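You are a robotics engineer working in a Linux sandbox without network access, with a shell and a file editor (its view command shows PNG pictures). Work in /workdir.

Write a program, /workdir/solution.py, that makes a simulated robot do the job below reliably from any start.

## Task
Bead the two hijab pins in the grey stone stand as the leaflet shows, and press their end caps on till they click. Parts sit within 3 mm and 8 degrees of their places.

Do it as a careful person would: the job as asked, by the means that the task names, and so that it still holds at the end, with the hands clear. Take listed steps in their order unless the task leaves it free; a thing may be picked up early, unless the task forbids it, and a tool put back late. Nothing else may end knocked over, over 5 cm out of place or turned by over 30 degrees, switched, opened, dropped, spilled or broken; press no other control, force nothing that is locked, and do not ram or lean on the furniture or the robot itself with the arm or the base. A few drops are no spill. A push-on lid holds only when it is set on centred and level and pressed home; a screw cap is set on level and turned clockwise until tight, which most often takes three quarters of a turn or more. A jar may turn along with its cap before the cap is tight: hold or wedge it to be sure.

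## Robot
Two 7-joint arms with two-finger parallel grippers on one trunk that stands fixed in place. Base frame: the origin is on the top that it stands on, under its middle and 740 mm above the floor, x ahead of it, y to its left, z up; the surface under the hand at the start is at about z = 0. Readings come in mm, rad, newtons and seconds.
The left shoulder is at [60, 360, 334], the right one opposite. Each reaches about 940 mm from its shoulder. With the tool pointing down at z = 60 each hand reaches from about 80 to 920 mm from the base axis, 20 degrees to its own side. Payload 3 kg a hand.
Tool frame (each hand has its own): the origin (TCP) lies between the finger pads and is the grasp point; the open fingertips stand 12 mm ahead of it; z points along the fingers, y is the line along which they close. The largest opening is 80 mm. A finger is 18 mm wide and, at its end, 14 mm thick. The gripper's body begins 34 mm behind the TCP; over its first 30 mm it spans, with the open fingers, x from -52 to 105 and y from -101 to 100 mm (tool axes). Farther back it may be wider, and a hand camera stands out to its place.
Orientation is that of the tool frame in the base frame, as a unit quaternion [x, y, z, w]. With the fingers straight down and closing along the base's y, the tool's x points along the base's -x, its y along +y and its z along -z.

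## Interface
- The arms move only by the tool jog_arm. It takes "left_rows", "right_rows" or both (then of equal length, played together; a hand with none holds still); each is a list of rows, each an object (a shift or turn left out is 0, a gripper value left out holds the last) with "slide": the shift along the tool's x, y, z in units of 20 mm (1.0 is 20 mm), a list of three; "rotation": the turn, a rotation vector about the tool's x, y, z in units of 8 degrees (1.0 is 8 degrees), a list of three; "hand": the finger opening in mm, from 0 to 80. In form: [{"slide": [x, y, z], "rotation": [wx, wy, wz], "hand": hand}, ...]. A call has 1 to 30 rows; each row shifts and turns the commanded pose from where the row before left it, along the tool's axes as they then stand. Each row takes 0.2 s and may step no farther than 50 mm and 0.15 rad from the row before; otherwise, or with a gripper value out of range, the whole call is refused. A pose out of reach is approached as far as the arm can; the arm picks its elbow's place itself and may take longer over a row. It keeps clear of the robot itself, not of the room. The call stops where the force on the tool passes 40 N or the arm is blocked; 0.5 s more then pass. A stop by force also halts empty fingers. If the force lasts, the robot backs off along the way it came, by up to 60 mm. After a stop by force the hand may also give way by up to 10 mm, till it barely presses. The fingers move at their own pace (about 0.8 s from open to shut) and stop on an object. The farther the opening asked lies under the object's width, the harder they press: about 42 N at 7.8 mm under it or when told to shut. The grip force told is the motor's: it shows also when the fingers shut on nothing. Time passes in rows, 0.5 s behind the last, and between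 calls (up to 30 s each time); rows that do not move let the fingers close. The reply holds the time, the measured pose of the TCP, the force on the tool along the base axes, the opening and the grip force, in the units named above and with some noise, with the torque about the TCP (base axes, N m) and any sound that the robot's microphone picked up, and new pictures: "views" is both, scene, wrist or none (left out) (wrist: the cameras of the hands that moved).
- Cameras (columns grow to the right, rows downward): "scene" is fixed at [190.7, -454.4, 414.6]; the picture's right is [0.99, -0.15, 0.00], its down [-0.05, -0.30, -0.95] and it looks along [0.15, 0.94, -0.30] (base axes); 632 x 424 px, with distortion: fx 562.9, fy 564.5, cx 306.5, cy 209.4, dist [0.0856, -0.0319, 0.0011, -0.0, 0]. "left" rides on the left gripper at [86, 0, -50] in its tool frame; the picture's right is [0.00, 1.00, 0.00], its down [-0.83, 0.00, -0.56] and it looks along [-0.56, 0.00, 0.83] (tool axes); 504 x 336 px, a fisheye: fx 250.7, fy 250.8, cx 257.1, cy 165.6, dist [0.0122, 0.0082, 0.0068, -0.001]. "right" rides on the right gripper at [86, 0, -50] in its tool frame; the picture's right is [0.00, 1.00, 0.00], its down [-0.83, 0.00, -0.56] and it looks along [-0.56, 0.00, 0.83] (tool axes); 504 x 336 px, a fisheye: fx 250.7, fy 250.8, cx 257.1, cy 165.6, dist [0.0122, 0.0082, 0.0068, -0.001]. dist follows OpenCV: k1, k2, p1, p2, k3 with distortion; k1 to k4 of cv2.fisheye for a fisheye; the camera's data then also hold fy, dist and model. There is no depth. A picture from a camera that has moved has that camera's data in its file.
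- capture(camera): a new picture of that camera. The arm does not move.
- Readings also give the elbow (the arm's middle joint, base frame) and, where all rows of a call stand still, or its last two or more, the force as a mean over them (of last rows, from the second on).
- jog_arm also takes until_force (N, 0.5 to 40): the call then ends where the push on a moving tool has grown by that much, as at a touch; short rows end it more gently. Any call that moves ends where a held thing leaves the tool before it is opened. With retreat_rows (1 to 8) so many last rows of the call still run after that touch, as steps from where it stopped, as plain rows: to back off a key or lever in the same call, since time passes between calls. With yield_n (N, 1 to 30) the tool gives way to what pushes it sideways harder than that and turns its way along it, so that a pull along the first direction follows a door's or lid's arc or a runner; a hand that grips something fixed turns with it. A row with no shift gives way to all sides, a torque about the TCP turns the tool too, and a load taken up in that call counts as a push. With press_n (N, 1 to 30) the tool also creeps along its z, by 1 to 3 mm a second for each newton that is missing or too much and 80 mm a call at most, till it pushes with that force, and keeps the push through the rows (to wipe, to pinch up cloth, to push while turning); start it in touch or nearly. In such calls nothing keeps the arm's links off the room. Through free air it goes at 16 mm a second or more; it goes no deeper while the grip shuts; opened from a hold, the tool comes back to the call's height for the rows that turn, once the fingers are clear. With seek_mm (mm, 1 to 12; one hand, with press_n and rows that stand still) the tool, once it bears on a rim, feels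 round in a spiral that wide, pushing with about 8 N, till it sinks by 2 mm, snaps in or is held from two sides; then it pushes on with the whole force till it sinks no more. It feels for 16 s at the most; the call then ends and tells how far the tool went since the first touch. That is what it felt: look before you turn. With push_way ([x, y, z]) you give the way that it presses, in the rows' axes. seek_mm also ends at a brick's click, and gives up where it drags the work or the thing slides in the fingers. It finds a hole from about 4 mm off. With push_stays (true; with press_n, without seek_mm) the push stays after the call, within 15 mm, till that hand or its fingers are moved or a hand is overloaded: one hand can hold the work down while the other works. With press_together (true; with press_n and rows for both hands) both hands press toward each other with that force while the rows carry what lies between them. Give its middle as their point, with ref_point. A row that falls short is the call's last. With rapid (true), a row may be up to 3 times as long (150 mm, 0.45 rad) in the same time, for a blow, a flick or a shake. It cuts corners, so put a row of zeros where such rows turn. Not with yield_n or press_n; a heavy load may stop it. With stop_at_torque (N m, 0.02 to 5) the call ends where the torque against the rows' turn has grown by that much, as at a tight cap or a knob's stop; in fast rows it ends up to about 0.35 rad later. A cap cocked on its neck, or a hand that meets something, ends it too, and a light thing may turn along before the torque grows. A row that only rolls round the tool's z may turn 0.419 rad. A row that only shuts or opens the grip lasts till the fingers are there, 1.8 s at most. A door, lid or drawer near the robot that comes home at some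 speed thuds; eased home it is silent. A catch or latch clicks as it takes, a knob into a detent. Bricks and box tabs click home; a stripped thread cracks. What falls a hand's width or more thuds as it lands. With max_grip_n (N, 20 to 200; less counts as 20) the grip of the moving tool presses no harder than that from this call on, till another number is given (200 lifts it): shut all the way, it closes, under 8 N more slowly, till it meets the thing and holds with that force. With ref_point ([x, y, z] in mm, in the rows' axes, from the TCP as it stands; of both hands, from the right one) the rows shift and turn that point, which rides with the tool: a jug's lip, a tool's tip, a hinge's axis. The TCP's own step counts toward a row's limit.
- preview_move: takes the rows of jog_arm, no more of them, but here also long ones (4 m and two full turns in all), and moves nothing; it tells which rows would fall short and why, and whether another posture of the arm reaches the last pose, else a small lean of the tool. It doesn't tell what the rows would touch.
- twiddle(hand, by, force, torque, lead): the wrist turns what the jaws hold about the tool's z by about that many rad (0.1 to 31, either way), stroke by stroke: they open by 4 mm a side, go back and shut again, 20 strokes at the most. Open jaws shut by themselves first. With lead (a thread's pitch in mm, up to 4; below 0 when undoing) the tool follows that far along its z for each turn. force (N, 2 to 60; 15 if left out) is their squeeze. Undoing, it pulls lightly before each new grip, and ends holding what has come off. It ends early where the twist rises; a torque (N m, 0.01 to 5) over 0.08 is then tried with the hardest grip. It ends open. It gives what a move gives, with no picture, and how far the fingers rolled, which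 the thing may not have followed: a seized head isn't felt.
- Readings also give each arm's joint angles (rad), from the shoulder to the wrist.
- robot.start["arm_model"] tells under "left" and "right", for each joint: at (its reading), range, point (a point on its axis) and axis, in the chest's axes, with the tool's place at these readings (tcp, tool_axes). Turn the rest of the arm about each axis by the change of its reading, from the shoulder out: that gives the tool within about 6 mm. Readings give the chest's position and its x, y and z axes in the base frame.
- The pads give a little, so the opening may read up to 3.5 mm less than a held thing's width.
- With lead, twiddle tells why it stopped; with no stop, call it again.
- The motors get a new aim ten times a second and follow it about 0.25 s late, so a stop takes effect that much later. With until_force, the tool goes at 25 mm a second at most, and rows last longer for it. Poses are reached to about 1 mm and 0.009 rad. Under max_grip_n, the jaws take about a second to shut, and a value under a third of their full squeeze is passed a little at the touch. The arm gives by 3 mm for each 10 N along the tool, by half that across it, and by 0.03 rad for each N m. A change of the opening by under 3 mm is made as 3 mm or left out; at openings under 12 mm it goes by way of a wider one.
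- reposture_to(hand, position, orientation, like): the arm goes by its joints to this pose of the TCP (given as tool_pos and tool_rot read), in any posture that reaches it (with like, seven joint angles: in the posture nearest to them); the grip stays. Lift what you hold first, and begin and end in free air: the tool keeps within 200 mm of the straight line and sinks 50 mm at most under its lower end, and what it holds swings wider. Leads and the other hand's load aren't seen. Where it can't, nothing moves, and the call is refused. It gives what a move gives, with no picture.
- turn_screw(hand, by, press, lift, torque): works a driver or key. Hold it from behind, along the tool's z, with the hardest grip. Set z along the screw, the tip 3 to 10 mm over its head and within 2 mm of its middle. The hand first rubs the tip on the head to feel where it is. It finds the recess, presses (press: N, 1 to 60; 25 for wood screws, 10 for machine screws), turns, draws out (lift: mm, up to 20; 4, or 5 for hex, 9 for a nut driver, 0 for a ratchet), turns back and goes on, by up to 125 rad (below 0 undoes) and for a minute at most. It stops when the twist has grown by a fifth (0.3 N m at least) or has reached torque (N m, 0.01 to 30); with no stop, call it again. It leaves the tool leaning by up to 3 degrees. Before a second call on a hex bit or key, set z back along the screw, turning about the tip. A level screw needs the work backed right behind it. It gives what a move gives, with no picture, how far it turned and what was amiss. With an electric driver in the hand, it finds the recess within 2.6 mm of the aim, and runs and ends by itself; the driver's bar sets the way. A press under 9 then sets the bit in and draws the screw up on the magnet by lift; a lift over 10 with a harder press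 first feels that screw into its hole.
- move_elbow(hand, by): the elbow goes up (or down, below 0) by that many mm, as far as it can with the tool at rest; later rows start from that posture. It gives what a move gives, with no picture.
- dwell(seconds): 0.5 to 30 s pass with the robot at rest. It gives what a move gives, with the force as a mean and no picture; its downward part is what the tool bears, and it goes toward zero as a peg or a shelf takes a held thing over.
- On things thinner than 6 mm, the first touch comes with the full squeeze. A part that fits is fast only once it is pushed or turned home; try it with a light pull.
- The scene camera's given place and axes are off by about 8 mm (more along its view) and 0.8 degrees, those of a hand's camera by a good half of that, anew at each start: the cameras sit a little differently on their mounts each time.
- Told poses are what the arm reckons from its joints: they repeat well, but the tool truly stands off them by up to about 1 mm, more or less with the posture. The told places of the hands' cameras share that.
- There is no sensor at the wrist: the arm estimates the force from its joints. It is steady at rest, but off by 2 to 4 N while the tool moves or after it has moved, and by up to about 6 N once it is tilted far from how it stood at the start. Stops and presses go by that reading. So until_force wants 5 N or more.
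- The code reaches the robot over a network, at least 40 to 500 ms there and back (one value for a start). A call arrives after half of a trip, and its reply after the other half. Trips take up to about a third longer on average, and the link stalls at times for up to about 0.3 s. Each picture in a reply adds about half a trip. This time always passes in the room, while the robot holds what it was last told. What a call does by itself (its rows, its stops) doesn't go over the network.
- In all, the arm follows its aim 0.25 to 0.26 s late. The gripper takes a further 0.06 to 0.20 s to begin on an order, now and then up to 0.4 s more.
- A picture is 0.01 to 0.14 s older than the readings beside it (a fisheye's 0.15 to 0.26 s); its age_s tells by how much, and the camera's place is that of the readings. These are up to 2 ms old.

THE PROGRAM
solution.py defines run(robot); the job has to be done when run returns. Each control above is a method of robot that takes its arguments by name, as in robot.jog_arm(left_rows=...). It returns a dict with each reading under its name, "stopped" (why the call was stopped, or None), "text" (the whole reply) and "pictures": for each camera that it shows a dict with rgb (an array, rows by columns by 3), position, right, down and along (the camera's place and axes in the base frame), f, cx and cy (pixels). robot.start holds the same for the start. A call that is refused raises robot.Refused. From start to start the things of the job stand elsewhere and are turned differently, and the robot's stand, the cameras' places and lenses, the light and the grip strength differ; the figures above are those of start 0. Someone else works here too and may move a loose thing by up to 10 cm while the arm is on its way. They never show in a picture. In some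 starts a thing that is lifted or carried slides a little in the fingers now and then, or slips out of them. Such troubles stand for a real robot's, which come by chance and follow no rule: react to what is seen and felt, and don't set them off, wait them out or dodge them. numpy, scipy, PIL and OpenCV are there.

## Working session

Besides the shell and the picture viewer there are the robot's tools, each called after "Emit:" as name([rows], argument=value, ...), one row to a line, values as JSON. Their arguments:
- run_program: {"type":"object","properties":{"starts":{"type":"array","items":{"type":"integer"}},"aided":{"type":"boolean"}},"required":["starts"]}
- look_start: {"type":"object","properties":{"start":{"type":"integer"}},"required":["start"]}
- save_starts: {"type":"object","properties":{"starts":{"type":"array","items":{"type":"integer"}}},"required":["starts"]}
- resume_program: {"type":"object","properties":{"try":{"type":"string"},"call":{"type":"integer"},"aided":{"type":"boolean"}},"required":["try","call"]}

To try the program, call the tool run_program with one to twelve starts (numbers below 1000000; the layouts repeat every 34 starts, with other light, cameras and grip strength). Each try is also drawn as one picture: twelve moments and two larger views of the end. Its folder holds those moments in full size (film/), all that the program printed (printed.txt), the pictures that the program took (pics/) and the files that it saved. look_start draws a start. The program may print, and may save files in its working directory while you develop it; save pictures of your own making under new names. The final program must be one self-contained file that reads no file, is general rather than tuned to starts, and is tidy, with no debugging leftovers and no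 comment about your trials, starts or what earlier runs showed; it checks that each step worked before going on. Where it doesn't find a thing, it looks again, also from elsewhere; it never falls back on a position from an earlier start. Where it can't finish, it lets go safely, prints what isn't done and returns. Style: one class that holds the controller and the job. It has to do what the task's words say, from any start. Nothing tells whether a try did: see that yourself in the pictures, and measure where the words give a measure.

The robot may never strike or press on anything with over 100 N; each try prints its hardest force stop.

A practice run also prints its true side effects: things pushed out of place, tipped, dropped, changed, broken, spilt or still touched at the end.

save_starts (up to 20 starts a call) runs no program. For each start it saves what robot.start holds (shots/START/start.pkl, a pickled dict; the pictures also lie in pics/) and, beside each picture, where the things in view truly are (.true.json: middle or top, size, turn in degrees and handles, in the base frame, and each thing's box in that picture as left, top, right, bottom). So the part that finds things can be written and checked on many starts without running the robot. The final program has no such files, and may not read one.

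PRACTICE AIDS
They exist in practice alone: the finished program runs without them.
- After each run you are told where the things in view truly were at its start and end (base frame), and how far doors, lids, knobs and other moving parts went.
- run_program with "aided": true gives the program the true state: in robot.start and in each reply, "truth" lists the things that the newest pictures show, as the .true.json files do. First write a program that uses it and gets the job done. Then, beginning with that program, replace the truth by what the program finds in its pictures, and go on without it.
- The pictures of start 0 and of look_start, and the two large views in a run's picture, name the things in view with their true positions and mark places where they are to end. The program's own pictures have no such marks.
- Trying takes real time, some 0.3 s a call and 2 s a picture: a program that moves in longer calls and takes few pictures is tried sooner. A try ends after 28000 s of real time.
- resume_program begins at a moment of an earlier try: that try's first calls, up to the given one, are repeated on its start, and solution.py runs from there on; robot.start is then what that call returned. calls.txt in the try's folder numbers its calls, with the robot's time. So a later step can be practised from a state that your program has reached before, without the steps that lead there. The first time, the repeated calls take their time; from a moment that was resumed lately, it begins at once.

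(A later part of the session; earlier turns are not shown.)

```bash
cd /workdir; cat src/c_plan.py src/d_move.py
```

```text
    # ------------------------------------------------------------------ kinematics

    @staticmethod
    def forward(hand, joints):
        """Tool position, tool rotation and link frames for one posture or many."""
        q = np.moveaxis(joints * SIGN[hand], -1, 0)
        swivel = turn("z", q[0])
        upper = swivel @ turn("y", q[1]) @ turn("z", q[2])
        lower = upper @ turn("y", q[3])
        roll = lower @ turn("z", q[4])
        bend = roll @ turn("y", q[5])
        elbow = SHOULDER[hand] + upper @ UPPER_ARM
        wrist = elbow + lower @ FOREARM
        shoulder = np.broadcast_to(SHOULDER[hand], elbow.shape)
        frames = [(shoulder, turn("z", 0 * q[0])), (shoulder, swivel), (shoulder, upper),
                  (elbow, lower), (wrist, roll), (wrist, bend)]
        return wrist + bend @ WRIST, bend @ turn("z", q[6]), frames

    @staticmethod
    def inverse(hand, pos, rot, count=90):
        """Elbow-up postures that reach a pose, swept over the last joint."""
        q7 = np.linspace(LOW[6], HIGH[6], count) * SIGN[hand][6]
        bend = rot @ turn("z", -q7)
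        reach = pos - bend @ WRIST - SHOULDER[hand]
        a, b = np.linalg.norm(UPPER_ARM), np.linalg.norm(FOREARM)
        found = []
        with np.errstate(invalid="ignore", divide="ignore"):
            q4 = (np.arccos(((reach ** 2).sum(1) - a * a - b * b) / (2 * a * b))
                  + np.arcsin(UPPER_ARM[0] / a) - np.arcsin(FOREARM[0] / b))
            span = turn("y", -q4) @ UPPER_ARM + FOREARM
            x, _, z = np.einsum("nij,ni->jn", bend, reach)
            for side in (1, -1):
                q6 = (np.arctan2(-x, z) + side * np.arccos(span[:, 2] / np.hypot(x, z)) + 1.5) % (2 * np.pi) - 1.5
                roll = bend @ turn("y", -q6)
                u, v, _ = np.einsum("nij,ni->jn", roll, reach)
                q5 = np.arctan2(-v / span[:, 0], u / span[:, 0])
                upper = roll @ turn("z", -q5) @ turn("y", -q4)
                for s in (1, -1):
                    found.append(np.stack([np.arctan2(s * upper[:, 1, 2], s * upper[:, 0, 2]),
                                           s * np.arccos(upper[:, 2, 2]),
                                           np.arctan2(s * upper[:, 2, 1], -s * upper[:, 2, 0]), q4, q5, q6, q7], -1))
            q = np.concatenate(found) * SIGN[hand]
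            return q[np.all((q > LOW + 0.03) & (q < HIGH - 0.03), 1) & (abs(q[:, 2]) < 2) & (abs(q[:, 1]) < 1.6)]

    def follow(self, hand, joints, shift, twist=0 * UP):
        """The postures through which the arm passes when it is jogged by a shift and a twist."""
        count = int(max(np.linalg.norm(shift) / 12, np.linalg.norm(twist) / 0.05)) + 1
        path = [joints]
        for _ in range(count):
            pos, rot, _ = self.forward(hand, path[-1] + 1e-4 * np.eye(8, 7, -1))
            jacobian = np.c_[(pos[1:] - pos[0]) / 1000, Rotation.from_matrix(rot[1:] @ rot[0].T).as_rotvec()].T / 1e-4
            path.append(path[-1] + np.linalg.pinv(jacobian) @ np.r_[shift / 1000, twist] / count)

    # ------------------------------------------------------------------ keeping clear

    @staticmethod
    def placed(spheres, pos, rot):
        centres = pos[..., None, :] + spheres[:, :3] @ np.swapaxes(rot, -1, -2)
        return np.concatenate([centres, np.broadcast_to(spheres[:, 3:], centres.shape[:-1] + (1,))], -1)

    @staticmethod
    def gripper(*gaps):
        finger = np.concatenate([FINGER + (0, gap / 2, 0, 0) for gap in gaps])
        return np.r_[PALM, finger, finger * (1, -1, 1, 1)]

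    def body(self, hand, joints, tool):
        """Spheres of an arm, link by link, with those of the tool last."""
        pos, rot, frames = self.forward(hand, joints)
        mirror = (1, SIGN[hand][0], 1, 1)
        return [self.placed(link * mirror, *frame) for link, frame in zip(LINKS, frames)] + [self.placed(tool, pos, rot)]

    def obstacles(self, without=()):
        """Everything known to stand on the table, as solids."""
        out = list(self.room)
        if self.board is not None:
            out.append(solid(self.board.pos, np.array(self.board.size) * (0.5, 0.5, 1), turn("z", self.board.yaw), 1, 12))
        for box in (self.stand, self.block):
            if box is not None and not any(box is other for other in without):
                half = np.array(box.size) / 2
                out.append(solid(box.pos + half[2] * UP, half + 1, turn("z", box.yaw)))
        for part in self.parts:
            if part.pos is None or any(part is other for other in without):
                continue
            if part.kind == "pin":
                reach = PIN_LENGTH[part.colour] / 2
                middle = part.pos + part.axis * (reach - PIN_BELOW_COLLAR)
                rot = np.c_[self.fan(part.axis, 4)[:2].T, part.axis]
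                out.append(solid(middle, (0, 0, reach + 6), rot, radius=8))
            else:
                out.append(solid(part.pos, (0, 0, 7), radius=9))
        return np.array(out)

    @staticmethod
    def clearance(spheres, solids):
        """Least weighted distance from each set of spheres to the solids."""
        least = np.full(spheres.shape[:-1], np.inf)
        for s in solids:
            d = abs((spheres[..., :3] - s[:3]) @ s[6:15].reshape(3, 3)) - s[3:6]
            beside = np.hypot(np.maximum(d[..., 0], 0), np.maximum(d[..., 1], 0)) - s[15]
            beside += np.minimum(np.maximum(d[..., 0], d[..., 1]), 0)
            distance = np.hypot(np.maximum(beside, 0), np.maximum(d[..., 2], 0))
            distance += np.minimum(np.maximum(beside, d[..., 2]), 0)
            least = np.minimum(least, (distance - spheres[..., 3]) * s[16])
        return least.min(-1)

    @staticmethod
    def apart(spheres, others):
        """Least distance from each set of spheres to some other spheres."""
        least = (cdist(spheres[..., :3].reshape(-1, 3), others[:, :3]) - others[:, 3]).min(1)
        return (least.reshape(spheres.shape[:-1]) - spheres[..., 3]).min(-1)

    def arm_clearance(self, hand, joints, tool, solids, other_joints):
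        """For each posture, the room left to the solids, the arm's own links and the other arm."""
        other = HANDS[hand == "left"]
        links = self.body(hand, joints, tool)
        front = np.concatenate([*links[4:-1], links[-1][:, tool[:, 3] > 0]], 1)
        own = [self.apart(a, b) - 16 for a, b in zip(front, np.concatenate(links[1:3], 1))]
        return np.min([self.clearance(np.concatenate(links[2:-1], 1), solids) - 6, self.clearance(links[-1], solids),
                       self.apart(np.concatenate([links[3], front], 1), KEEP_OUT), own,
                       self.apart(np.concatenate(links[2:], 1), np.concatenate(self.body(other, other_joints, PALM)[1:])) - 14], 0)

    # ------------------------------------------------------------------ planning

    @staticmethod
    def strain(q):
        """How ill a posture suits fine work: near joint limits, twisted or stretched."""
        slack = np.minimum(q - LOW, HIGH - q) / (0.4, 0.4, 0.4, 0.15, 0.4, 0.4, 0.3)
        return ((np.maximum(1 - slack, 0) ** 2).sum(-1) + 0.15 * (abs(q[..., 2]) + abs(q[..., 4]))
                + 1.5 * np.maximum(1.1 - q[..., 3], 0))

    def parked(self, hand):
        pos, heading, tilt = PARK[hand]
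        q = self.inverse(hand, np.array(pos), stance(heading, tilt))
        return q[self.strain(q).argmin()]

    @staticmethod
    def within_limits(path):
        return np.all((path > LOW + 0.015) & (path < HIGH - 0.015))

    def hand_room(self, tool, tcps, rots, solids):
        """The room left round the hand at each of its poses."""
        spheres = self.placed(tool, tcps, rots)
        return np.minimum(self.clearance(spheres, solids), self.apart(spheres[..., tool[:, 3] > 0, :], KEEP_OUT))

    def approach(self, hand, point, tilt, hold, rise, gaps=(OPEN,), without=(), headings=range(0, 360, 10),
                 slant=False, leeway=0):
        """The best stance for bringing the tool's point hold onto a point, or None.

        The hand comes down from rise mm above or, with slant, along its fingers. It may use up leeway mm
        of the margins that are built into the obstacles.
        """
        solids, tool = self.obstacles(without), self.gripper(*gaps)
        other = self.parked(HANDS[hand == "left"])
        headings = np.array([heading for heading in headings if not any(
            hand == b.hand and abs(tilt - b.tilt) < 5 and abs((heading - b.heading + 180) % 360 - 180) < 25
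            and np.linalg.norm(point - b.point) < 15 for b in self.barred)], float)
        rots = stance(headings, tilt)
        tcps = point - rots @ hold
        room = self.hand_room(tool, tcps, rots, solids) + leeway
        options = []
        for k in np.nonzero(room > 0)[0]:
            q = self.inverse(hand, tcps[k], rots[k])
            cost = self.strain(q) + 0.04 * abs(q - self.joints(hand)).sum(1) + 2 * max(1 - room[k] / 20, 0) ** 2
            options += [(c, k, posture) for c, posture in zip(cost, q)]
        options.sort(key=lambda option: option[0])
        best = None
        for first in range(0, len(options), 60):
            batch = options[first:first + 60]
            free = self.arm_clearance(hand, np.array([option[2] for option in batch]), PALM, solids, other) + leeway
            for (cost, k, q), space in zip(batch, free):
                if space <= 0 or (best and cost + max(1 - space / 25, 0) ** 2 >= best.cost):
                    continue
                way = -rots[k][:, 2] if slant else UP
                path = self.follow(hand, q, rise * way)
                space = self.arm_clearance(hand, path, PALM, solids, other).min() + leeway
                cost += max(1 - space / 25, 0) ** 2 + self.strain(path).max() - self.strain(q)
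                smooth = abs(np.diff(path, axis=0)).max() < 0.15 and self.within_limits(path)
                lane = self.hand_room(tool, np.linspace(tcps[k], tcps[k] + rise * way, 5), rots[k], solids) + leeway
                if space > 0 and smooth and lane.min() > 0 and (best is None or cost < best.cost):
                    best = SimpleNamespace(hand=hand, heading=headings[k], tilt=tilt, rot=rots[k], hold=hold,
                                           point=point, tcp=tcps[k], way=way, rise=rise, below=q, above=path[-1],
                                           gaps=gaps, leeway=leeway, cost=cost)
            if best and best.cost < batch[-1][0]:
                break
        return best

    def snug_approach(self, *arguments, **options):
        """An approach with the usual margins or else, at a higher cost, a tight one."""
        plan = self.approach(*arguments, **options)
        if plan is None and (plan := self.approach(*arguments, headings=range(0, 360, 5), leeway=3, **options)):
            plan.cost += 3
        return plan

    @staticmethod
    def pinch(tilt, depth, by_the_edge=False):
        """Where between the pads a point lies that is depth above the fingers' lowest corner."""
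        sin, cos = abs(np.sin(np.radians(tilt))), np.cos(np.radians(tilt))
        x = min(abs(tilt) / 5.5, 6)
        if by_the_edge:
            x = min(x, max(9 - (depth - 1.6 * cos) / (sin + 1e-9), 0))
        return np.array([-x * np.sign(tilt), 0, 12 - (depth - (9 - x) * sin) / cos])

    def load(self, hand):
        """Spheres of the hand as it is now, with what it carries."""
        tool = self.gripper(self.gap(hand))
        if self.held is None or self.held.hand != hand:
            return tool
        reach = np.linspace(-PIN_BELOW_COLLAR, 50, 9) if self.held.part.kind == "pin" else np.zeros(1)
        return np.r_[tool, np.c_[self.held.pos + np.outer(reach, self.held.axis), np.full(len(reach), 8)]]

    def route(self, hand, goal):
        """Postures that lead clear of everything to a goal, joined by straight lines in joint space."""
        tool, other = self.load(hand), self.joints(HANDS[hand == "left"])
        solids = self.obstacles([self.held.part] if self.held else [])
        solids[:, 16] = 1
        ends = np.array([self.joints(hand), goal])
        given = self.arm_clearance(hand, ends, tool, solids, other) - 1.5

        def advance(a, b):
            """How far the arm gets on the way from a to b; near the ends it needs no more room than it has there."""
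            q = np.linspace(a, b, int(abs(b - a).max() / 0.025) + 2)
            needed = np.minimum(margin, (given + margin * cdist(q, ends)).min(1))
            clear = self.arm_clearance(hand, q, tool, solids, other) >= needed
            return b if clear.all() else q[max(clear.argmin() - 3, 0)]

        rng = np.random.default_rng(len(self.barred))
        escapes = np.array([self.follow(hand, q, shift)[k] for q in ends
                            for shift in (*ESCAPES, -150 * self.forward(hand, q)[1][:, 2]) for k in (4, -1)])
        anchors = np.r_[ends, [self.parked(hand)]]
        for margin, count in ((16, 60), (7, 400)):
            scattered = (rng.dirichlet((0.7, 0.7, 0.7), (count, 7)) * anchors.T).sum(2) + rng.normal(0, 0.35, (count, 7))
            path = self.connect(ends, np.clip(np.r_[escapes, scattered], LOW + 0.05, HIGH - 0.05), advance)
            if path:
                return path
        raise Setback(f"no clear way for the {hand} arm")

    @staticmethod
    def connect(ends, targets, advance):
        """Grow branches from both ends toward targets until two meet; returns the chain without its detours."""
        trees = [[[end]] for end in ends]

        def grow(tree, target):
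            branch = min(tree, key=lambda branch: np.linalg.norm(branch[-1] - target))
            reached = advance(branch[-1], target)
            if reached is target or abs(reached - branch[-1]).max() > 0.05:
                branch = branch + [reached]
                tree.append(branch)
            return branch

        for target, side in product([ends[0], *targets], (0, 1)):
            branch = grow(trees[side], target)
            meeting = grow(trees[1 - side], branch[-1])
            if meeting[-1] is branch[-1]:
                chain = (branch + meeting[-2::-1])[::-1 if side else 1]
                path = [chain.pop(0)]
                while chain:
                    last = next((k for k in range(len(chain) - 1, 0, -1) if advance(path[-1], chain[k]) is chain[k]), 0)
                    path.append(chain[last])
                    del chain[:last + 1]
                return path
        return None

    # ------------------------------------------------------------------ moving

    def joints(self, hand):
        return np.array(self.state[f"{hand}_joint angles"])

    def pose(self, hand):
        return np.array(self.state[f"{hand}_tool_pos"]), Rotation.from_quat(self.state[f"{hand}_tool_rot"]).as_matrix()

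    def gap(self, hand):
        return self.state[f"{hand}_finger_gap"]

    def command(self, control, **arguments):
        """Call one of the robot's moves; listen for a click, and notice a part that has left the fingers."""
        try:
            self.state = getattr(self.robot, control)(**arguments)
        except self.robot.Refused as refusal:
            raise Refusal(f"a move was refused: {refusal}")
        self.clicked |= "snap" in self.state["text"] or "click" in self.state["text"]
        held = self.held
        if held and (self.gap(held.hand) < held.gap / 2 or "left the tool" in (self.state["stopped"] or "")):
            self.held, held.part.pos, held.part.box = None, None, None
            held.part.last_seen = flat(self.pose(held.hand)[0])
            raise Setback(f"the {held.part.name} slipped from the fingers")

    def travel(self, hand, goal):
        """Take an arm to a posture, with the other arm out of the way."""
        other = HANDS[hand == "left"]
        rest = self.parked(other)
        if np.linalg.norm(self.forward(other, rest)[0] - self.pose(other)[0]) > 30:
            self.swing(other, rest)
        self.swing(hand, goal)

    def swing(self, hand, goal):
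        """Follow a route by the joints."""
        path = self.route(hand, goal)
        for start, end in zip(path, path[1:]):
            stops = np.linspace(start, end, int(abs(end - start).max() / 1.1) + 2)
            for a, b in zip(stops, stops[1:]):
                pos, rot, _ = self.forward(hand, b)
                try:
                    self.command("reposture_to", hand=hand, position=pos.tolist(), like=b.tolist(),
                                 orientation=Rotation.from_matrix(rot).as_quat().tolist())
                except Refusal:
                    self.feel_along(hand, a, b)
                meant, reached = (np.concatenate(self.body(hand, q, PALM)[2:]) for q in (b, self.joints(hand)))
                if self.state["stopped"] or abs(reached - meant).max() > 35:
                    raise Setback(f"the {hand} arm did not get through")

    def feel_along(self, hand, start, end):
        """Jog along a stretch that the robot will not take by the joints, for as long as each step is clear."""
        for q in np.linspace(start, end, int(abs(end - start).max() / 0.15) + 2)[1:]:
            (here, now), (pos, rot, _) = self.pose(hand), self.forward(hand, q)
            clear = self.can_shift(hand, pos - here, Rotation.from_matrix(rot @ now.T).as_rotvec())
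            if not clear or abs(self.joints(hand) - q).max() > 0.45 or self.jog(hand, pos, rot, touch=15, slack=12):
                return

    def jog(self, hand, pos, rot, step=30.0, touch=None, slack=5):
        """Move in a straight line. With touch (N) it may end early, and tells whether it did."""
        for _ in range(2):
            here, now = self.pose(hand)
            twist = Rotation.from_matrix(now.T @ rot).as_rotvec()
            count = int(min(max(np.linalg.norm(pos - here) / step, np.linalg.norm(twist) / 0.1), 29)) + 1
            turned = Rotation.from_rotvec(np.outer(np.arange(count) / count, twist)).as_matrix()
            rows = [{"slide": ((pos - here) @ now @ part / count / 20).tolist(),
                     "rotation": (np.degrees(twist) / count / 8).tolist()} for part in turned]
            self.command("jog_arm", **{f"{hand}_rows": rows}, **({"until_force": touch} if touch else {}))
            if self.state["stopped"]:
                if touch:
                    return True
                break
            if np.linalg.norm(self.pose(hand)[0] - pos) <= slack:
                return False
        raise Setback(f"the {hand} hand fell short of its aim")

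    def settle(self, hand, pos, rot, within):
        """Creep onto a pose until the joints' friction leaves no more than a given error."""
        for _ in range(6):
            if np.linalg.norm(self.pose(hand)[0] - pos) <= within:
                break
            self.jog(hand, pos, rot)

    def can_shift(self, hand, shift, twist=0 * UP):
        """Whether a jog from the present pose keeps clear of everything and within the joints' limits."""
        path = self.follow(hand, self.joints(hand), shift, twist)
        room = self.arm_clearance(hand, path, self.load(hand), self.obstacles([self.held.part] if self.held else []),
                                  self.joints(HANDS[hand == "left"]))
        return self.within_limits(path[1:]) and room.min() > min(room[0] - 1, 3)

    def fingers(self, hand, gap):
        if gap == 0 or abs(self.gap(hand) - gap) > 2:
            self.command("jog_arm", **{f"{hand}_rows": [{"hand": float(gap)}]})

    def hover(self, plan):
        """Go to the top of a planned approach."""
        try:
            if self.held is None:
                self.fingers(plan.hand, OPEN)
            self.travel(plan.hand, plan.above)
        except Setback:
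            self.barred.append(plan)
            raise

    def two_looks(self, plan):
        """Pictures from a little to either side, drawn back so that the fingers do not hide what is below."""
        hand = plan.hand
        pos, rot = self.pose(hand)
        back = -np.interp(plan.tilt, (-25, 45, 65), (0, 24, 62)) * plan.way[2] ** 4 * unit(flat(rot[:, 0]))
        views = []
        for side in (rot[:, 1], -rot[:, 1]):
            for shift in (back + 22 * side, back + 10 * side, back + 16 * side + 20 * UP, back, 10 * side, 0 * UP):
                if self.can_shift(hand, pos + shift - self.pose(hand)[0]):
                    self.jog(hand, pos + shift, rot, slack=50)
                    break
            views.append(self.look(hand))
        return views

    def look_at(self, point, distance, hands, count):
        """Pictures of a point from a few different sides."""
        hold = CAMERA_POS + distance * CAMERA_AXIS
        for hand in hands:
            views, headings = [], np.arange(0, 360, 15)
            for tilt in (30, 15, 40, 25, 5):
                plan = self.approach(hand, point, tilt, hold, 5, headings=headings)
                if plan and len(views) < count:
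                    self.hover(plan)
                    views.append(self.look(hand))
                    headings = headings[abs((headings - plan.heading + 180) % 360 - 180) > 35]
            if views:
                return views
        return []
```

```bash
cd /workdir; cat src/e_know.py
```

```text
    # ------------------------------------------------------------------ knowing where things are

    def survey(self):
        """Look over the whole table with both hands, from new places each time, and take stock."""
        turn_no, views = self.surveys % 5, []
        self.surveys += 1
        for hand, lookouts in LOOKOUTS.items():
            for pos, heading in lookouts:
                pos = np.array(pos) + (-45 * (turn_no % 2), 25 * (turn_no % 3), 15 * (turn_no // 2))
                plan = self.approach(hand, pos, 30, 0 * UP, 1, headings=heading + np.arange(-20, 21, 10) - 25 * turn_no)
                if plan:
                    self.hover(plan)
                    views.append(self.look(hand))
        first = self.block is None
        if first:
            self.balance(views)
        hits = self.patches(views)
        if first:
            for reach in (13, 6):
                self.marks = [mark for mark in self.gather(hits, views, 7, reach) if len(mark.sightings) > 3]
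                self.calibrate()
            self.marks = []
            self.find_room(views)
            self.board = self.find_box(BOARD, views)
        self.locate("stand", STAND, views)
        self.locate("block", BLOCK, views)
        self.identify(hits, views)
        self.calibrate()

    def patches(self, views):
        return [hit for view in views for hit in self.discs(view, 7, 7, 1.6, True)]

    def locate(self, name, shape, views):
        """Find the stand or the block, or notice that it has been moved."""
        old, box = getattr(self, name), self.find_box(shape, views)
        if old is not None and (box is None or box.score < 0.75 * old.score or np.linalg.norm(box.pos - old.pos) < 3):
            return
        if box is None:
            raise Setback(f"the {name} is not in sight")
        if old is not None:
            box.yaw += np.pi * (np.cos(box.yaw - old.yaw) < 0)
            box.aside = old.aside
        setattr(self, name, box)
        self.shift_box(name, 0 * UP)

    def shift_box(self, name, shift):
        """Note that the stand or the block is shifted, and its pins and what is on them with it."""
        box = getattr(self, name)
        box.pos, box.aside = box.pos + shift, box.aside + shift
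        for part in self.parts:
            if part.box == name:
                part.pos = self.seat(box, part.metal) + (0 if part.kind == "pin" else part.pos[2] - box.size[2]) * UP

    def note_rings(self, box, views):
        """Add a box's rings, as these views show them, to the marks that calibrate the cameras."""
        for metal in PIN_LENGTH:
            centre = self.seat(box, metal)
            if metal not in box.marks:
                box.marks[metal] = SimpleNamespace(pos=centre, height=box.size[2], doubt=0.3, blur=0.3, sightings=[])
                self.marks.append(box.marks[metal])
            for view in views:
                if self.sees(view, centre + 12 * self.fan(UP, 4), 400).all():
                    found, score = self.search(lambda p: self.rim(view, p, box.ring), centre, (5, 5, 0))
                    if score > 0.33:
                        box.marks[metal].sightings.append(self.sighting(view, found))

    def tune(self, hand):
        """Before a hand's first fine work, calibrate its camera close up on the boxes' rings."""
        if hand in self.tuned:
            return
        for box in (self.stand, self.block):
            self.note_rings(box, self.look_at(box.pos + box.size[2] * UP, 175, [hand], 2))
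        self.calibrate()
        self.tuned.add(hand)

    def unlikeness(self, part, look):
        expected = np.array(LOOKS[part.colour])
        hue = 0.07 + 0.13 * np.hypot(*expected[1:3])
        return (((look - expected) / (0.25, hue, hue, 0.11)) ** 2).sum()

    def identify(self, hits, views):
        """Match the patches seen on the table to the loose beads and caps."""
        solids = np.r_[self.obstacles(self.parts)[1:], [solid(flat(s), (0, 0, 99), radius=78) for s in SHOULDER.values()]]
        found = []
        for mark in self.gather(hits, views, 7, 6):
            if self.clearance(np.r_[mark.pos[:2], 14, 0][None], solids) < 4:
                continue
            near = sorted((view for view, _ in mark.sightings), key=lambda v: np.linalg.norm(v.pos - mark.pos))[:4]
            fits = {kind: self.search(lambda p: sum(self.part_score(v, kind, p, UP + 0 * p) for v in near) / len(near),
                                      mark.pos, (3, 3, 4), 5, 96) for kind in HEIGHT}
            pos, score = max(fits.values(), key=lambda fit: fit[1])
            found.append(SimpleNamespace(fits=fits, pos=pos, score=score, views=near, look=self.colour(near, pos, 4.6)))
        found = [a for a in found if not any(b.score > a.score and np.linalg.norm(a.pos - b.pos) < 11 for b in found)]
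        loose = [p for p in self.parts if p.kind != "pin" and not p.done and not (self.held and self.held.part is p)]
        cost = np.full((len(loose), len(found) + len(loose)), 14.0)
        for i, part in enumerate(loose):
            known = part.pos is not None
            for j, patch in enumerate(found):
                owners = [p for p in loose if p.pos is not None and np.linalg.norm(patch.pos - p.pos) < 8]
                cost[i, j] = self.unlikeness(part, patch.look) + 80 * max(0.36 - patch.score, 0)
                if any(owner is part for owner in owners):
                    cost[i, j] = min(cost[i, j], 12) - 6
                else:
                    cost[i, j] += 3 * known + 6 * len(owners)
            if known and sum(self.sees(view, part.pos, 400) for view in views) < 2:
                cost[i, len(found):] = 1
        for i, j in zip(*linear_sum_assignment(cost)):
            part = loose[i]
            if j < len(found):
                pos = found[j].fits[part.kind][0]
                if part.pos is None or np.linalg.norm(pos - part.pos) > 5:
                    part.pos, part.axis, part.views = self.resting(part, pos, UP), UP, found[j].views
                    part.last_seen = part.pos
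                    self.note_part(part, found[j].views)
            elif cost[i, j] > 1:
                part.pos = None

    def note_part(self, part, views):
        """Add a part that stands on the table or the board to the calibration marks."""
        mark = SimpleNamespace(pos=part.pos, height=part.pos[2], doubt=1.0, blur=0.5, sightings=[])
        for view in views:
            found, _ = self.search(lambda p: self.part_score(view, part.kind, p, UP + 0 * p), part.pos, (3, 3, 0), 5, 96)
            mark.sightings.append(self.sighting(view, found))
        self.marks.append(mark)

    def beyond_board(self, point):
        """How far a point lies outside the bead board's outline."""
        if self.board is None:
            return np.inf
        return (abs((point - self.board.pos) @ turn("z", self.board.yaw))[:2] - np.array(self.board.size[:2]) / 2).max()

    def level(self, point):
        """The height on which a part at this point rests: the board's, unless there is room for it beside that."""
        return float(BOARD["size"][2] * (self.beyond_board(point) < 3.2))

    @staticmethod
    def underside(kind, axis):
        """How far a bead or cap reaches below its middle."""
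        return (PROFILE[kind] @ (np.hypot(*axis[:2]), -axis[2])).max()

    def resting(self, part, pos, axis):
        """A measured place, with the height that the part must have there unless it is propped up."""
        lowest = self.underside(part.kind, axis)
        if 0.2 < abs(axis[2]) < 0.97:
            return flat(pos) + max(pos[2], lowest) * UP
        return flat(pos) + (self.level(pos) + lowest) * UP

    def fit_pose(self, kind, views, near, lean, reach):
        """The best fit of a bead or cap that leans by a given angle, whichever way."""
        def axes(p):
            return turn("z", p[..., 3]) @ (np.sin(lean), 0, np.cos(lean))

        def score(p):
            return sum(self.part_score(view, kind, p[:, :3], axes(p), strict=True) for view in views) / len(views)

        best, clarity = self.search(score, np.r_[near, 0], (reach, reach, 2, np.pi), 10)
        return SimpleNamespace(pos=best[:3], axis=axes(best), clarity=clarity, lean=lean)

    def inspect(self, part, views):
        """Measure a loose bead or cap close up: upright, on its side or propped on the board. False if it has gone."""
        views = [view for view in views if self.sees(view, part.pos)] or views
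        upright = self.fit_pose(part.kind, views, part.pos, 0, 6)
        fits = [upright, self.fit_pose(part.kind, views, upright.pos, np.pi / 2, 3)]
        if abs(self.beyond_board(upright.pos) - 3) < 7:
            fits.append(self.fit_pose(part.kind, views, upright.pos, 0.6, 3))
        believed = np.arccos(np.clip(part.axis[2], -1, 1))
        best = max(fits, key=lambda fit: fit.clarity + HANDICAP[part.kind] * fit.lean - 0.01 * abs(fit.lean - believed))
        if best.clarity < 0.17 or self.unlikeness(part, self.colour(views, best.pos, 4.6)) > 25:
            return False
        part.pos, part.axis = self.resting(part, best.pos, best.axis), best.axis
        if best is upright:
            part.pos = self.search(lambda p: sum(self.part_score(view, part.kind, p, UP + 0 * p, strict=True)
                                                 for view in views), part.pos, (2, 2, 0))[0]
        part.last_seen = part.pos
        return True

    def hunt(self, part, hand):
        """Find a bead or cap again: round where it was last seen, then all over the table."""
        if part.last_seen is not None:
            views = self.look_at(flat(part.last_seen), 290, [hand, HANDS[hand == "left"]], 3)
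            self.identify(self.patches(views), views)
        for _ in range(2):
            if part.pos is None:
                self.survey()
        if part.pos is None:
            raise Setback(f"the {part.name} is not to be found")

    def measure_seat(self, name, metal, plan, views):
        """A pin's ring on the stand or the block, as these views show it; a box that has gone is sought again."""
        box = getattr(self, name)
        pos, yaw, score = self.fit_box(box, views, 4)
        if score < 0.5 * box.score:
            self.barred.append(plan)
            self.survey()
            raise Setback(f"the {name} did not show where it was")
        return self.seat(SimpleNamespace(**{**vars(box), "pos": pos, "yaw": yaw}), metal)

    def find_tip(self, pin, views, near, bare):
        """The top of an upright pin whose last stretch, bare mm long, is in sight, and how clearly it shows."""
        depths = np.linspace(PIN_RADIUS, min(bare - 1.5, 25), 6)
        angles = np.radians([-60, -30, 0, 30, 60])

        def score(tips):
            total = 0
            for view in views:
                sight = unit(tips - self.camera(view)[0])
                side = unit(np.cross(sight, UP))[:, None]
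                over = np.cross(side, sight[:, None])
                normals = np.concatenate([side.repeat(6, 1), -side.repeat(6, 1),
                                          over * np.cos(angles)[:, None] + side * np.sin(angles)[:, None]], 1)
                axis = tips[:, None] - np.r_[depths, depths, [PIN_RADIUS] * 5][:, None] * UP
                total = total + self.edges(view, axis + PIN_RADIUS * normals, normals).mean(1)
            return total / len(views)

        return self.search(score, near + (PIN_LENGTH[pin.colour] - PIN_BELOW_COLLAR) * UP, (1.5, 1.5, 0))

    def shows(self, part, views):
        """Whether a pin fills its seat, or its topmost thing looks more like a given part than like the one before."""
        if part.kind == "pin":
            seat, _ = self.search(lambda p: sum(self.rim(v, p, STAND["ring"]) for v in views), part.pos, (3, 3, 0), 5, 96)
            filled = self.colour(views, seat, 2)[0] - self.colour(views, seat, 8.5)[0] > -0.9
            return filled and self.find_tip(part, views, seat, 30)[1] > 0.25
        before = [p for p in self.parts if p.done and p.metal == part.metal][-1]
        pos, _ = self.search(lambda p: sum(self.part_score(v, part.kind, p, UP + 0 * p, strict=True) for v in views),
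                             part.pos, (2, 2, 0), 5, 96)
        look = self.colour(views, pos, 4.6)
        return self.unlikeness(part, look) < self.unlikeness(before, look)

    def in_hand(self, views):
        """Where the held bead or cap is in the tool's frame: between where it was taken and where it shows."""
        held = self.held
        pos, rot = self.pose(held.hand)
        across = np.array([unit(flat(rot[:, 0])), rot[:, 1]])

        def score(offsets):
            centres = pos + rot @ held.pos + offsets @ across
            return sum(self.part_score(view, held.part.kind, centres + view.pos - views[-1].pos,
                                       rot @ held.axis + 0 * centres, rot[:, 1], True) for view in views)

        return held.pos + 0.6 * np.clip(self.search(score, np.zeros(2), (5, 1.5))[0], -5, 5) @ across @ rot
```

```bash
cd /workdir; cat src/f_job.py
```

```text
    # ------------------------------------------------------------------ handling

    def grasp(self, part, plan, point):
        """Come down on a point, close on the part, make sure of it and lift it."""
        hand, target = plan.hand, point - plan.rot @ plan.hold
        try:
            self.jog(hand, target + plan.rise * plan.way, plan.rot)
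            self.fingers(hand, max(plan.gaps))
            self.jog(hand, target + 14 * plan.way, plan.rot)
            self.settle(hand, target + 14 * plan.way, plan.rot, 0.8)
            if self.jog(hand, target, plan.rot, 3, touch=7) and self.pose(hand)[0][2] > target[2] + 1.5:
                raise Setback(f"the fingers met something over the {part.name}")
            self.fingers(hand, 0)
            if not GRIP[part.kind][0] < self.gap(hand) < GRIP[part.kind][1]:
                if part.kind == "bead" and abs(self.gap(hand) - HEIGHT["bead"]) < 1.5:
                    part.axis = plan.rot[:, 1]
                raise Setback(f"the fingers did not close rightly on the {part.name}")
        except Setback:
            self.barred.append(plan)
            self.fingers(hand, max(plan.gaps))
            self.jog(hand, self.pose(hand)[0] + 30 * plan.way, plan.rot, 15, slack=30)
            raise
        pos, rot = self.pose(hand)
        self.held = SimpleNamespace(part=part, hand=hand, gap=self.gap(hand), tilt=plan.tilt,
                                    pos=(part.pos - pos) @ rot * (1, 0, 1), axis=part.axis @ rot)
        part.box = None
        self.jog(hand, pos + plan.rise * plan.way, plan.rot, 15)

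    def release(self, plan):
        """Let go and rise to the top of the approach."""
        self.held = None
        self.fingers(plan.hand, OPEN)
        pos, rot = self.pose(plan.hand)
        self.jog(plan.hand, flat(pos) + (plan.tcp[2] + plan.rise) * UP, rot, 15, slack=12)

    def pick(self, part, plan):
        """Pick up a bead or cap; False if a close look calls for a new plan."""
        self.tune(plan.hand)
        self.hover(plan)
        axis = part.axis
        if not self.inspect(part, self.two_looks(plan)):
            part.pos = None
            return False
        shift = part.pos - plan.point
        room = self.hand_room(self.gripper(*plan.gaps), plan.tcp + shift, plan.rot, self.obstacles([part]))
        if np.linalg.norm(shift) > 3.5 or abs(part.axis @ axis) < 0.93 or room + plan.leeway < -1:
            return False
        self.grasp(part, plan, part.pos)
        return True

    def pick_plan(self, part, hand, tilt, sweep=0, depth=5.2, **options):
        """How a hand would take a bead or cap. With sweep, it lies that far off centre and one finger brings it in."""
        hold = self.pinch(tilt, min(self.underside(part.kind, part.axis) - 1.3, depth), sweep != 0) + (0, sweep, 0)
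        gaps = np.linspace(15, 2 * abs(sweep) + 19, 3) if sweep else (OPEN,)
        return self.approach(hand, part.pos, tilt, hold, 50 if sweep else 42, gaps, [part], slant=sweep != 0, **options)

    def fitting_plan(self, part, hand, tilt):
        """How a hand would bring a bead or cap down its pin."""
        pin = self.pins[part.metal]
        tip = PIN_LENGTH[pin.colour] - PIN_BELOW_COLLAR
        height = max(self.stack(pin) + HEIGHT[part.kind] / 2, tip - 22)
        hold = self.pinch(tilt, min(HEIGHT[part.kind] / 2 - 1.3, 5.2))
        return self.snug_approach(hand, pin.pos + height * UP, tilt, hold, tip + 36 - height,
                                  without=[p for p in self.parts if p.metal == part.metal and (p.done or p is part)])

    def stack(self, pin):
        """How far over the stand a pin's collar and beads reach."""
        return COLLAR_HEIGHT + sum(HEIGHT["bead"] for p in self.parts if p.kind == "bead" and p.done and p.metal == pin.metal)

    def free_spots(self, part):
        """Open places on the table, the roomiest first."""
        spots = self.grid(0, 30)[8:18, 6:20].reshape(-1, 3)
        solids = self.obstacles([part])[1:]
        solids[:, 16] = np.where(solids[:, 5] < 10, 2.5, 1)
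        taken = [solid(flat(s), (0, 0, 99), radius=150) for s in SHOULDER.values()]
        taken += [solid(box.pos - box.aside, (0, 0, 50), radius=60) for box in (self.stand, self.block)
                  if np.linalg.norm(box.aside) > 10]
        room = self.clearance(np.c_[spots, 0 * spots[:, 0]][:, None], np.r_[solids, taken])
        order = np.argsort(np.linalg.norm(spots - (370, 250, 0), axis=1) / 8 - np.minimum(room, 110))
        return [spots[k] for k in order if room[k] > 35]

    def set_down_plan(self, part, hand, tilt, hold, axis, fittings=()):
        """Where to put a part down so that one of the fitting hands can take it from there."""
        corners = stance(0, tilt)[2] @ (FINGER[:6, :3] - hold).T
        height = max(self.underside(part.kind, axis), 1.2 - corners.min())
        for spot in self.free_spots(part)[:12:2]:
            plan = self.approach(hand, spot + height * UP, tilt, hold, 42, without=[part])
            if plan and (not fittings or any(self.approach(f.hand, spot + 5 * UP, f.tilt, self.pinch(f.tilt, 3.7), 42,
                                                           without=[part]) for f in fittings[:3])):
                return plan
        return None

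    def set_down(self, plan):
        part = self.held.part
        self.hover(plan)
        self.jog(plan.hand, plan.tcp + 12 * UP, plan.rot)
        self.jog(plan.hand, plan.tcp, plan.rot, 2, touch=6)
        part.pos, part.axis, part.views = self.resting(part, plan.point, UP), UP, []
        part.last_seen = part.pos
        self.release(plan)

    def put_aside(self, tip_by=0):
        """Put down the bead or cap in hand. Tipped half way over, a bead falls flat however it was held."""
        held = self.held
        tilt = max(held.tilt - tip_by, -25)
        plan = self.set_down_plan(held.part, held.hand, tilt, held.pos, stance(0, tilt) @ held.axis)
        if plan is None:
            raise Setback(f"there is no room to put the {held.part.name} down")
        self.set_down(plan)

    def relay_plan(self, part, fittings):
        """How to take a part, if need be in a tight way, and where to stand it up; None if no hand gets at it."""
        headings = np.arange(0, 360, 5)
        lean = np.degrees(np.arctan2(part.axis[1], part.axis[0]))
        square = headings[abs((headings - lean + 90) % 180 - 90) < 18] if part.axis[2] < 0.95 else headings[::2]
        sweeps = (-30.5, -15, 15, 30.5)
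        for offsets, options in (((0,), dict(headings=square)), ((0,), dict(headings=square, depth=3)),
                                 ((0,), dict(headings=headings, leeway=2)), (sweeps, dict(headings=headings)),
                                 (sweeps, dict(headings=headings, leeway=2)),
                                 ((0, *sweeps), dict(headings=headings, leeway=5))):
            picks = []
            for hand, tilt, sweep in product(HANDS, (-29, -22, -10, 0, 10, 20, 27, 33, 39, 45, 52), offsets):
                plan = self.pick_plan(part, hand, tilt, sweep, **options)
                if plan:
                    held = part.axis @ plan.rot
                    plan.later = min(range(-20, 51, 5), key=lambda t: abs(t - 20) / 4000 - (stance(0, t) @ held)[2])
                    plan.axis = stance(0, plan.later) @ held
                    plan.cost += 12 * (1 - plan.axis[2]) + abs(tilt - 20) / 50
                    picks.append(plan)
            for plan in sorted(picks, key=lambda plan: plan.cost):
                plan.put = self.set_down_plan(part, plan.hand, plan.later, plan.hold * (1, 0, 1), plan.axis, fittings)
                if plan.put:
                    return plan
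        return None

    def relay(self, part, fittings):
        """Carry a part that lies askew, or out of the fitting hand's reach, to an open place and stand it up."""
        plan = self.make_way(lambda: self.relay_plan(part, fittings), part)
        if self.pick(part, plan):
            self.held.tilt = plan.later
            self.set_down(plan.put)
            self.put_back()

    def slide_plan(self, name, shift):
        """How a hand would take the stand or the block across its width and slide it over the table, or None."""
        box = getattr(self, name)
        solids = self.obstacles([box, *(part for part in self.parts if part.box == name)])
        rot, half = turn("z", box.yaw), np.array(box.size) / 2
        foot = np.clip(np.c_[70 * circle(40), np.zeros(40)], -half, half) @ rot.T + box.pos
        swept = np.concatenate([np.c_[foot + shift * k / 10 + 3 * UP, np.full(40, k / 4)] for k in range(1, 11)])
        if min(self.clearance(swept, solids[1:]), self.apart(swept, KEEP_OUT)) < 0:
            return None
        plans = []
        for hand, tilt, end in product(HANDS, (0, 25, -25, 45, -45, 60), (0, -1, 1)):
            point = box.pos + rot @ (end * (half[0] - 12), 0, box.size[2] - 14)
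            plan = self.approach(hand, point, tilt, 0 * UP, 40, (WIDE,), slant=True,
                                 headings=np.degrees(box.yaw) + np.array([0, 180]))
            if plan:
                path = self.follow(hand, plan.below, shift)
                path = np.r_[path, self.follow(hand, path[-1], plan.rise * plan.way)]
                room = self.arm_clearance(hand, path, self.gripper(WIDE), solids, self.parked(HANDS[hand == "left"]))
                if room.min() > 2 and self.within_limits(path):
                    plan.cost += self.strain(path).max() + 0.5 * abs(end)
                    plans.append(plan)
        return min(plans, key=lambda plan: plan.cost, default=None)

    def slide(self, name, plan, shift):
        """Slide the stand or the block gently over the table."""
        hand, box = plan.hand, getattr(self, name)
        self.hover(plan)
        try:
            self.fingers(hand, WIDE)
            met = self.jog(hand, plan.tcp, plan.rot, 5, touch=7)
            if not met:
                self.fingers(hand, 0)
            if met or abs(self.gap(hand) - box.size[1]) > 5:
                self.barred.append(plan)
                raise Setback(f"the fingers did not close rightly on the {name}")
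            start = self.pose(hand)[0]
            try:
                self.jog(hand, start + shift + 4 * UP, plan.rot, 5, touch=32)
            finally:
                box.marks = {}
                self.shift_box(name, flat(self.pose(hand)[0] - start))
        finally:
            self.fingers(hand, WIDE)
            self.jog(hand, self.pose(hand)[0] + plan.rise * plan.way, plan.rot, 15, slack=30)

    def make_way(self, planner, part):
        """What a planner finds for getting at a part, after sliding the block or the stand aside if that helps."""
        def leeway(name, shift):
            self.shift_box(name, shift)
            found = planner()
            self.shift_box(name, -shift)
            return found.leeway if found else np.inf

        plan = planner()
        needed, best = plan.leeway if plan else np.inf, None
        for name in ("block", "stand") if needed > 2 else ():
            away = unit(flat(getattr(self, name).pos - part.pos))
            least = leeway(name, 5000 * away)
            for reach, angle in product((50, 80, 115, 150), (0, 0.5, -0.5, 1, -1, 1.5, -1.5)):
                shift = reach * turn("z", angle) @ away
                if needed > least and (slide := self.slide_plan(name, shift)) and (left := leeway(name, shift)) < needed:
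                    needed, best = left, (name, slide, shift)
        if best:
            self.slide(*best)
            plan = planner()
        if plan is None:
            self.barred.clear()
            raise Setback(f"no hand can get at the {part.name}")
        return plan

    def put_back(self):
        """Return the stand or the block to its place if it was slid aside."""
        for name in ("stand", "block"):
            box = getattr(self, name)
            if np.linalg.norm(box.aside) > 10 and (plan := self.slide_plan(name, -box.aside)):
                self.slide(name, plan, -box.aside)

    def fetch(self, part):
        """Get a bead or cap, upright, into a hand that can fit it."""
        hand = "left"
        for _ in range(10):
            if part.pos is None:
                self.hunt(part, hand)
            fittings = [plan for way in product(HANDS, (15, 25, 35, 45)) if (plan := self.fitting_plan(part, *way))]
            if not fittings:
                self.barred.clear()
                raise Setback(f"no hand can get at the {part.metal} pin")
            for plan in fittings:
                plan.cost += abs(plan.tilt - 30) / 25 + 0.5 * (plan.hand not in self.tuned)
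            fittings.sort(key=lambda plan: plan.cost)
            best = None
            for fitting in fittings if part.axis[2] > 0.95 else ():
                if fitting.cost < (best.cost if best else fittings[0].cost + 1.5):
                    pick = self.pick_plan(part, fitting.hand, fitting.tilt)
                    if pick and (best is None or pick.cost + fitting.cost < best.cost):
                        pick.cost += fitting.cost
                        best = pick
            if best is None:
                self.relay(part, fittings)
            elif self.pick(part, best):
                return
            else:
                hand = best.hand
        raise Setback(f"the {part.name} could not be picked up")

    # ------------------------------------------------------------------ the job

    def lower_onto(self, plan, mouth, target, pitch, depth):
        """Lower the held part until its mouth (tool frame) is depth below a target, feeling round if it is stopped."""
        hand, rot = plan.hand, plan.rot
        across = np.array([unit(flat(rot[:, 0])), rot[:, 1]])
        aims = [target + pitch * offset @ across for offset in SPIRAL]
        touch = (target - rot @ mouth)[2]
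        brim, tried, self.clicked = touch, [], False
        while aims:
            aim = aims.pop(0)
            over = flat(aim - rot @ mouth)
            self.jog(hand, over + self.pose(hand)[0][2] * UP, rot)
            if not self.jog(hand, over + (brim + 3) * UP, rot, 5, touch=7):
                for _ in range(5):
                    pos, now = self.pose(hand)
                    miss = flat(aim - pos - now @ mouth)
                    if np.linalg.norm(miss) < 0.3 * pitch:
                        break
                    self.jog(hand, pos + 0.6 * miss, now)
                self.jog(hand, flat(self.pose(hand)[0]) + (touch - depth) * UP, self.pose(hand)[1], 2, touch=5)
            reached = self.pose(hand)[0][2]
            brim = max(brim, reached)
            if self.clicked or reached < brim - 0.55 * depth:
                return
            if tried and min(tried)[0] < brim - 0.55 * depth:
                aims.insert(0, tried.pop(tried.index(min(tried)))[2])
            else:
                tried.append((reached, len(aims), aim))
            self.jog(hand, flat(self.pose(hand)[0]) + (brim + 4) * UP, rot)
        self.jog(hand, self.pose(hand)[0] + 15 * UP, rot)
        raise Setback(f"the {self.held.part.name} did not go on")

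    @staticmethod
    def pin_grip(pin):
        """How far above the foot of its collar a pin is held."""
        return PIN_LENGTH[pin.colour] - PIN_BELOW_COLLAR - 19

    def pin_plan(self, pin, hand, tilt, box):
        """How a hand would draw a pin from its ring in a box, or put it there."""
        point = self.seat(box, pin.metal) + self.pin_grip(pin) * UP
        return self.snug_approach(hand, point, tilt, 0 * UP, 66, without=[pin])

    def draw_pin(self, pin):
        """Take a pin out of the block with a hand that can also put it into the stand."""
        best = None
        for tilt, hand in product((25, 15, 35, 0, 45, -15, 60), HANDS):
            cost = abs(tilt - 25) / 25 + 0.5 * (hand not in self.tuned) + (tilt > 45)
            take = (best is None or cost < best.cost) and self.pin_plan(pin, hand, tilt, self.block)
            put = take and self.pin_plan(pin, hand, tilt, self.stand)
            if put and (best is None or cost + take.cost + put.cost < best.cost):
                take.cost += cost + put.cost
                best = take
        if best is None:
            self.barred.clear()
            raise Setback(f"no hand can move the {pin.name}")
        self.tune(best.hand)
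        self.hover(best)
        pin.pos = self.measure_seat("block", pin.metal, best, self.two_looks(best))
        self.grasp(pin, best, pin.pos + self.pin_grip(pin) * UP)

    def plant_pin(self, pin, name):
        """Put the pin in hand into its ring in the stand or the block; False if the hand cannot get there."""
        hand, box = self.held.hand, getattr(self, name)
        plan = self.pin_plan(pin, hand, self.held.tilt, box)
        if plan is None:
            return False
        self.hover(plan)
        seat = self.measure_seat(name, pin.metal, plan, self.two_looks(plan))
        self.lower_onto(plan, self.held.pos - PIN_BELOW_COLLAR * self.held.axis, seat, 2.6, 12)
        pos, rot = self.pose(hand)
        home = pos[2] + seat[2] - (pos + rot @ self.held.pos)[2]
        self.jog(hand, flat(pos) + (home + 6) * UP, rot, 5, touch=9)
        self.jog(hand, flat(self.pose(hand)[0]) + (home - 2) * UP, rot, 1.5, touch=5)
        pin.pos, pin.axis, pin.box = self.seat(box, pin.metal), UP, name
        self.release(plan)
        return True

    def seat_pin(self, pin):
        """Move a pin from the block to its seat in the stand."""
        if pin.box != "stand":
            if self.held is None:
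                self.draw_pin(pin)
            if not self.plant_pin(pin, "stand"):
                if not self.plant_pin(pin, "block"):
                    self.barred.clear()
                raise Setback(f"the {pin.name} has to be taken another way")
        self.verify(pin)

    def fit_part(self, part):
        """Thread a bead onto its pin, or press a cap onto it."""
        if part.box != "stand":
            if self.held is None:
                self.fetch(part)
            plan = self.fitting_plan(part, self.held.hand, self.held.tilt)
            if plan is None:
                self.put_aside()
                raise Setback(f"the {part.name} has to be taken another way")
            self.thread(part, plan)
        self.verify(part)

    def thread(self, part, plan):
        """Bring the part in hand down over its pin's tip, press it home if it is a cap, and let go of it there."""
        pin, hand = self.pins[part.metal], plan.hand
        self.hover(plan)
        views = self.two_looks(plan)
        tip = self.measure_seat("stand", part.metal, plan, views) + (PIN_LENGTH[pin.colour] - PIN_BELOW_COLLAR) * UP
        centre = self.in_hand(views)
        try:
            self.lower_onto(plan, centre - self.held.axis * HEIGHT[part.kind] / 2, tip, 1.4, 7)
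            if part.kind == "cap":
                self.press_cap(hand)
        except Setback:
            self.barred.append(plan)
            if self.held:
                self.rise(hand)
                self.put_aside(45 if part.kind == "bead" else 0)
            raise
        height = pin.pos[2] + self.stack(pin) + HEIGHT["bead"] / 2 if part.kind == "bead" else tip[2]
        self.held, part.pos, part.axis, part.box = None, flat(pin.pos) + height * UP, UP, "stand"
        try:
            if part.kind == "bead":
                pos, rot = self.pose(hand)
                self.jog(hand, flat(pos) + (plan.point - rot @ centre + UP)[2] * UP, rot, 4, touch=8)
        finally:
            self.release(plan)

    def verify(self, part):
        """Make sure by sight that a part is in its place on the stand, from other sides too if it seems not to be."""
        hands = sorted(HANDS, key=lambda hand: np.linalg.norm(self.pose(hand)[0] - part.pos))
        if not self.shows(part, [self.look(hands[0])]):
            views = self.look_at(part.pos, 190, hands, 3)
            if not any(self.shows(part, [view]) for view in views):
                part.last_seen, part.pos, part.box = flat(part.pos), None, None
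                raise Setback(f"the {part.name} is not on the stand")
        part.done = True

    def press_cap(self, hand):
        """Press the held cap straight down, ever harder, until it is heard to go home."""
        for force in (10, 15, 20, 26):
            if not self.clicked:
                down = -UP @ self.pose(hand)[1]
                self.command("jog_arm", **{f"{hand}_rows": [{}] * 8}, press_n=force, push_way=down.tolist())
        if not self.clicked:
            raise Setback(f"the {self.held.part.name} did not click")

    def rise(self, hand):
        """Lift a hand out of the work."""
        pos, rot = self.pose(hand)
        if pos[2] < 150 and self.can_shift(hand, 45 * UP):
            self.jog(hand, pos + 45 * UP, rot, 10, touch=15, slack=30)

    def attempt(self, step, *arguments):
        """Carry out a step, starting it afresh after a setback."""
        for tries in range(12):
            try:
                for hand in HANDS if tries else ():
                    self.rise(hand)
                return step(*arguments)
            except Setback as setback:
                print(f"Setback: {setback}.")
        raise Setback("a step keeps failing")

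    def work(self):
        if self.stand is None:
            self.attempt(self.survey)
        for part in self.parts:
            if not part.done:
                self.attempt(self.seat_pin if part.kind == "pin" else self.fit_part, part)
        self.attempt(self.put_back)

    def run(self):
        try:
            self.work()
        except Setback as setback:
            print(f"Giving up: {setback}.")
        for hand in HANDS:
            try:
                self.rise(hand)
                self.swing(hand, self.parked(hand))
            except Setback as setback:
                print(f"While clearing away: {setback}.")
        left = [f"{part.name} ({part.metal} pin)" for part in self.parts if not part.done]
        print("Not done: " + ", ".join(left) if left else "Both pins are beaded and capped.")


def run(robot):
    PinBeader(robot).run()
```

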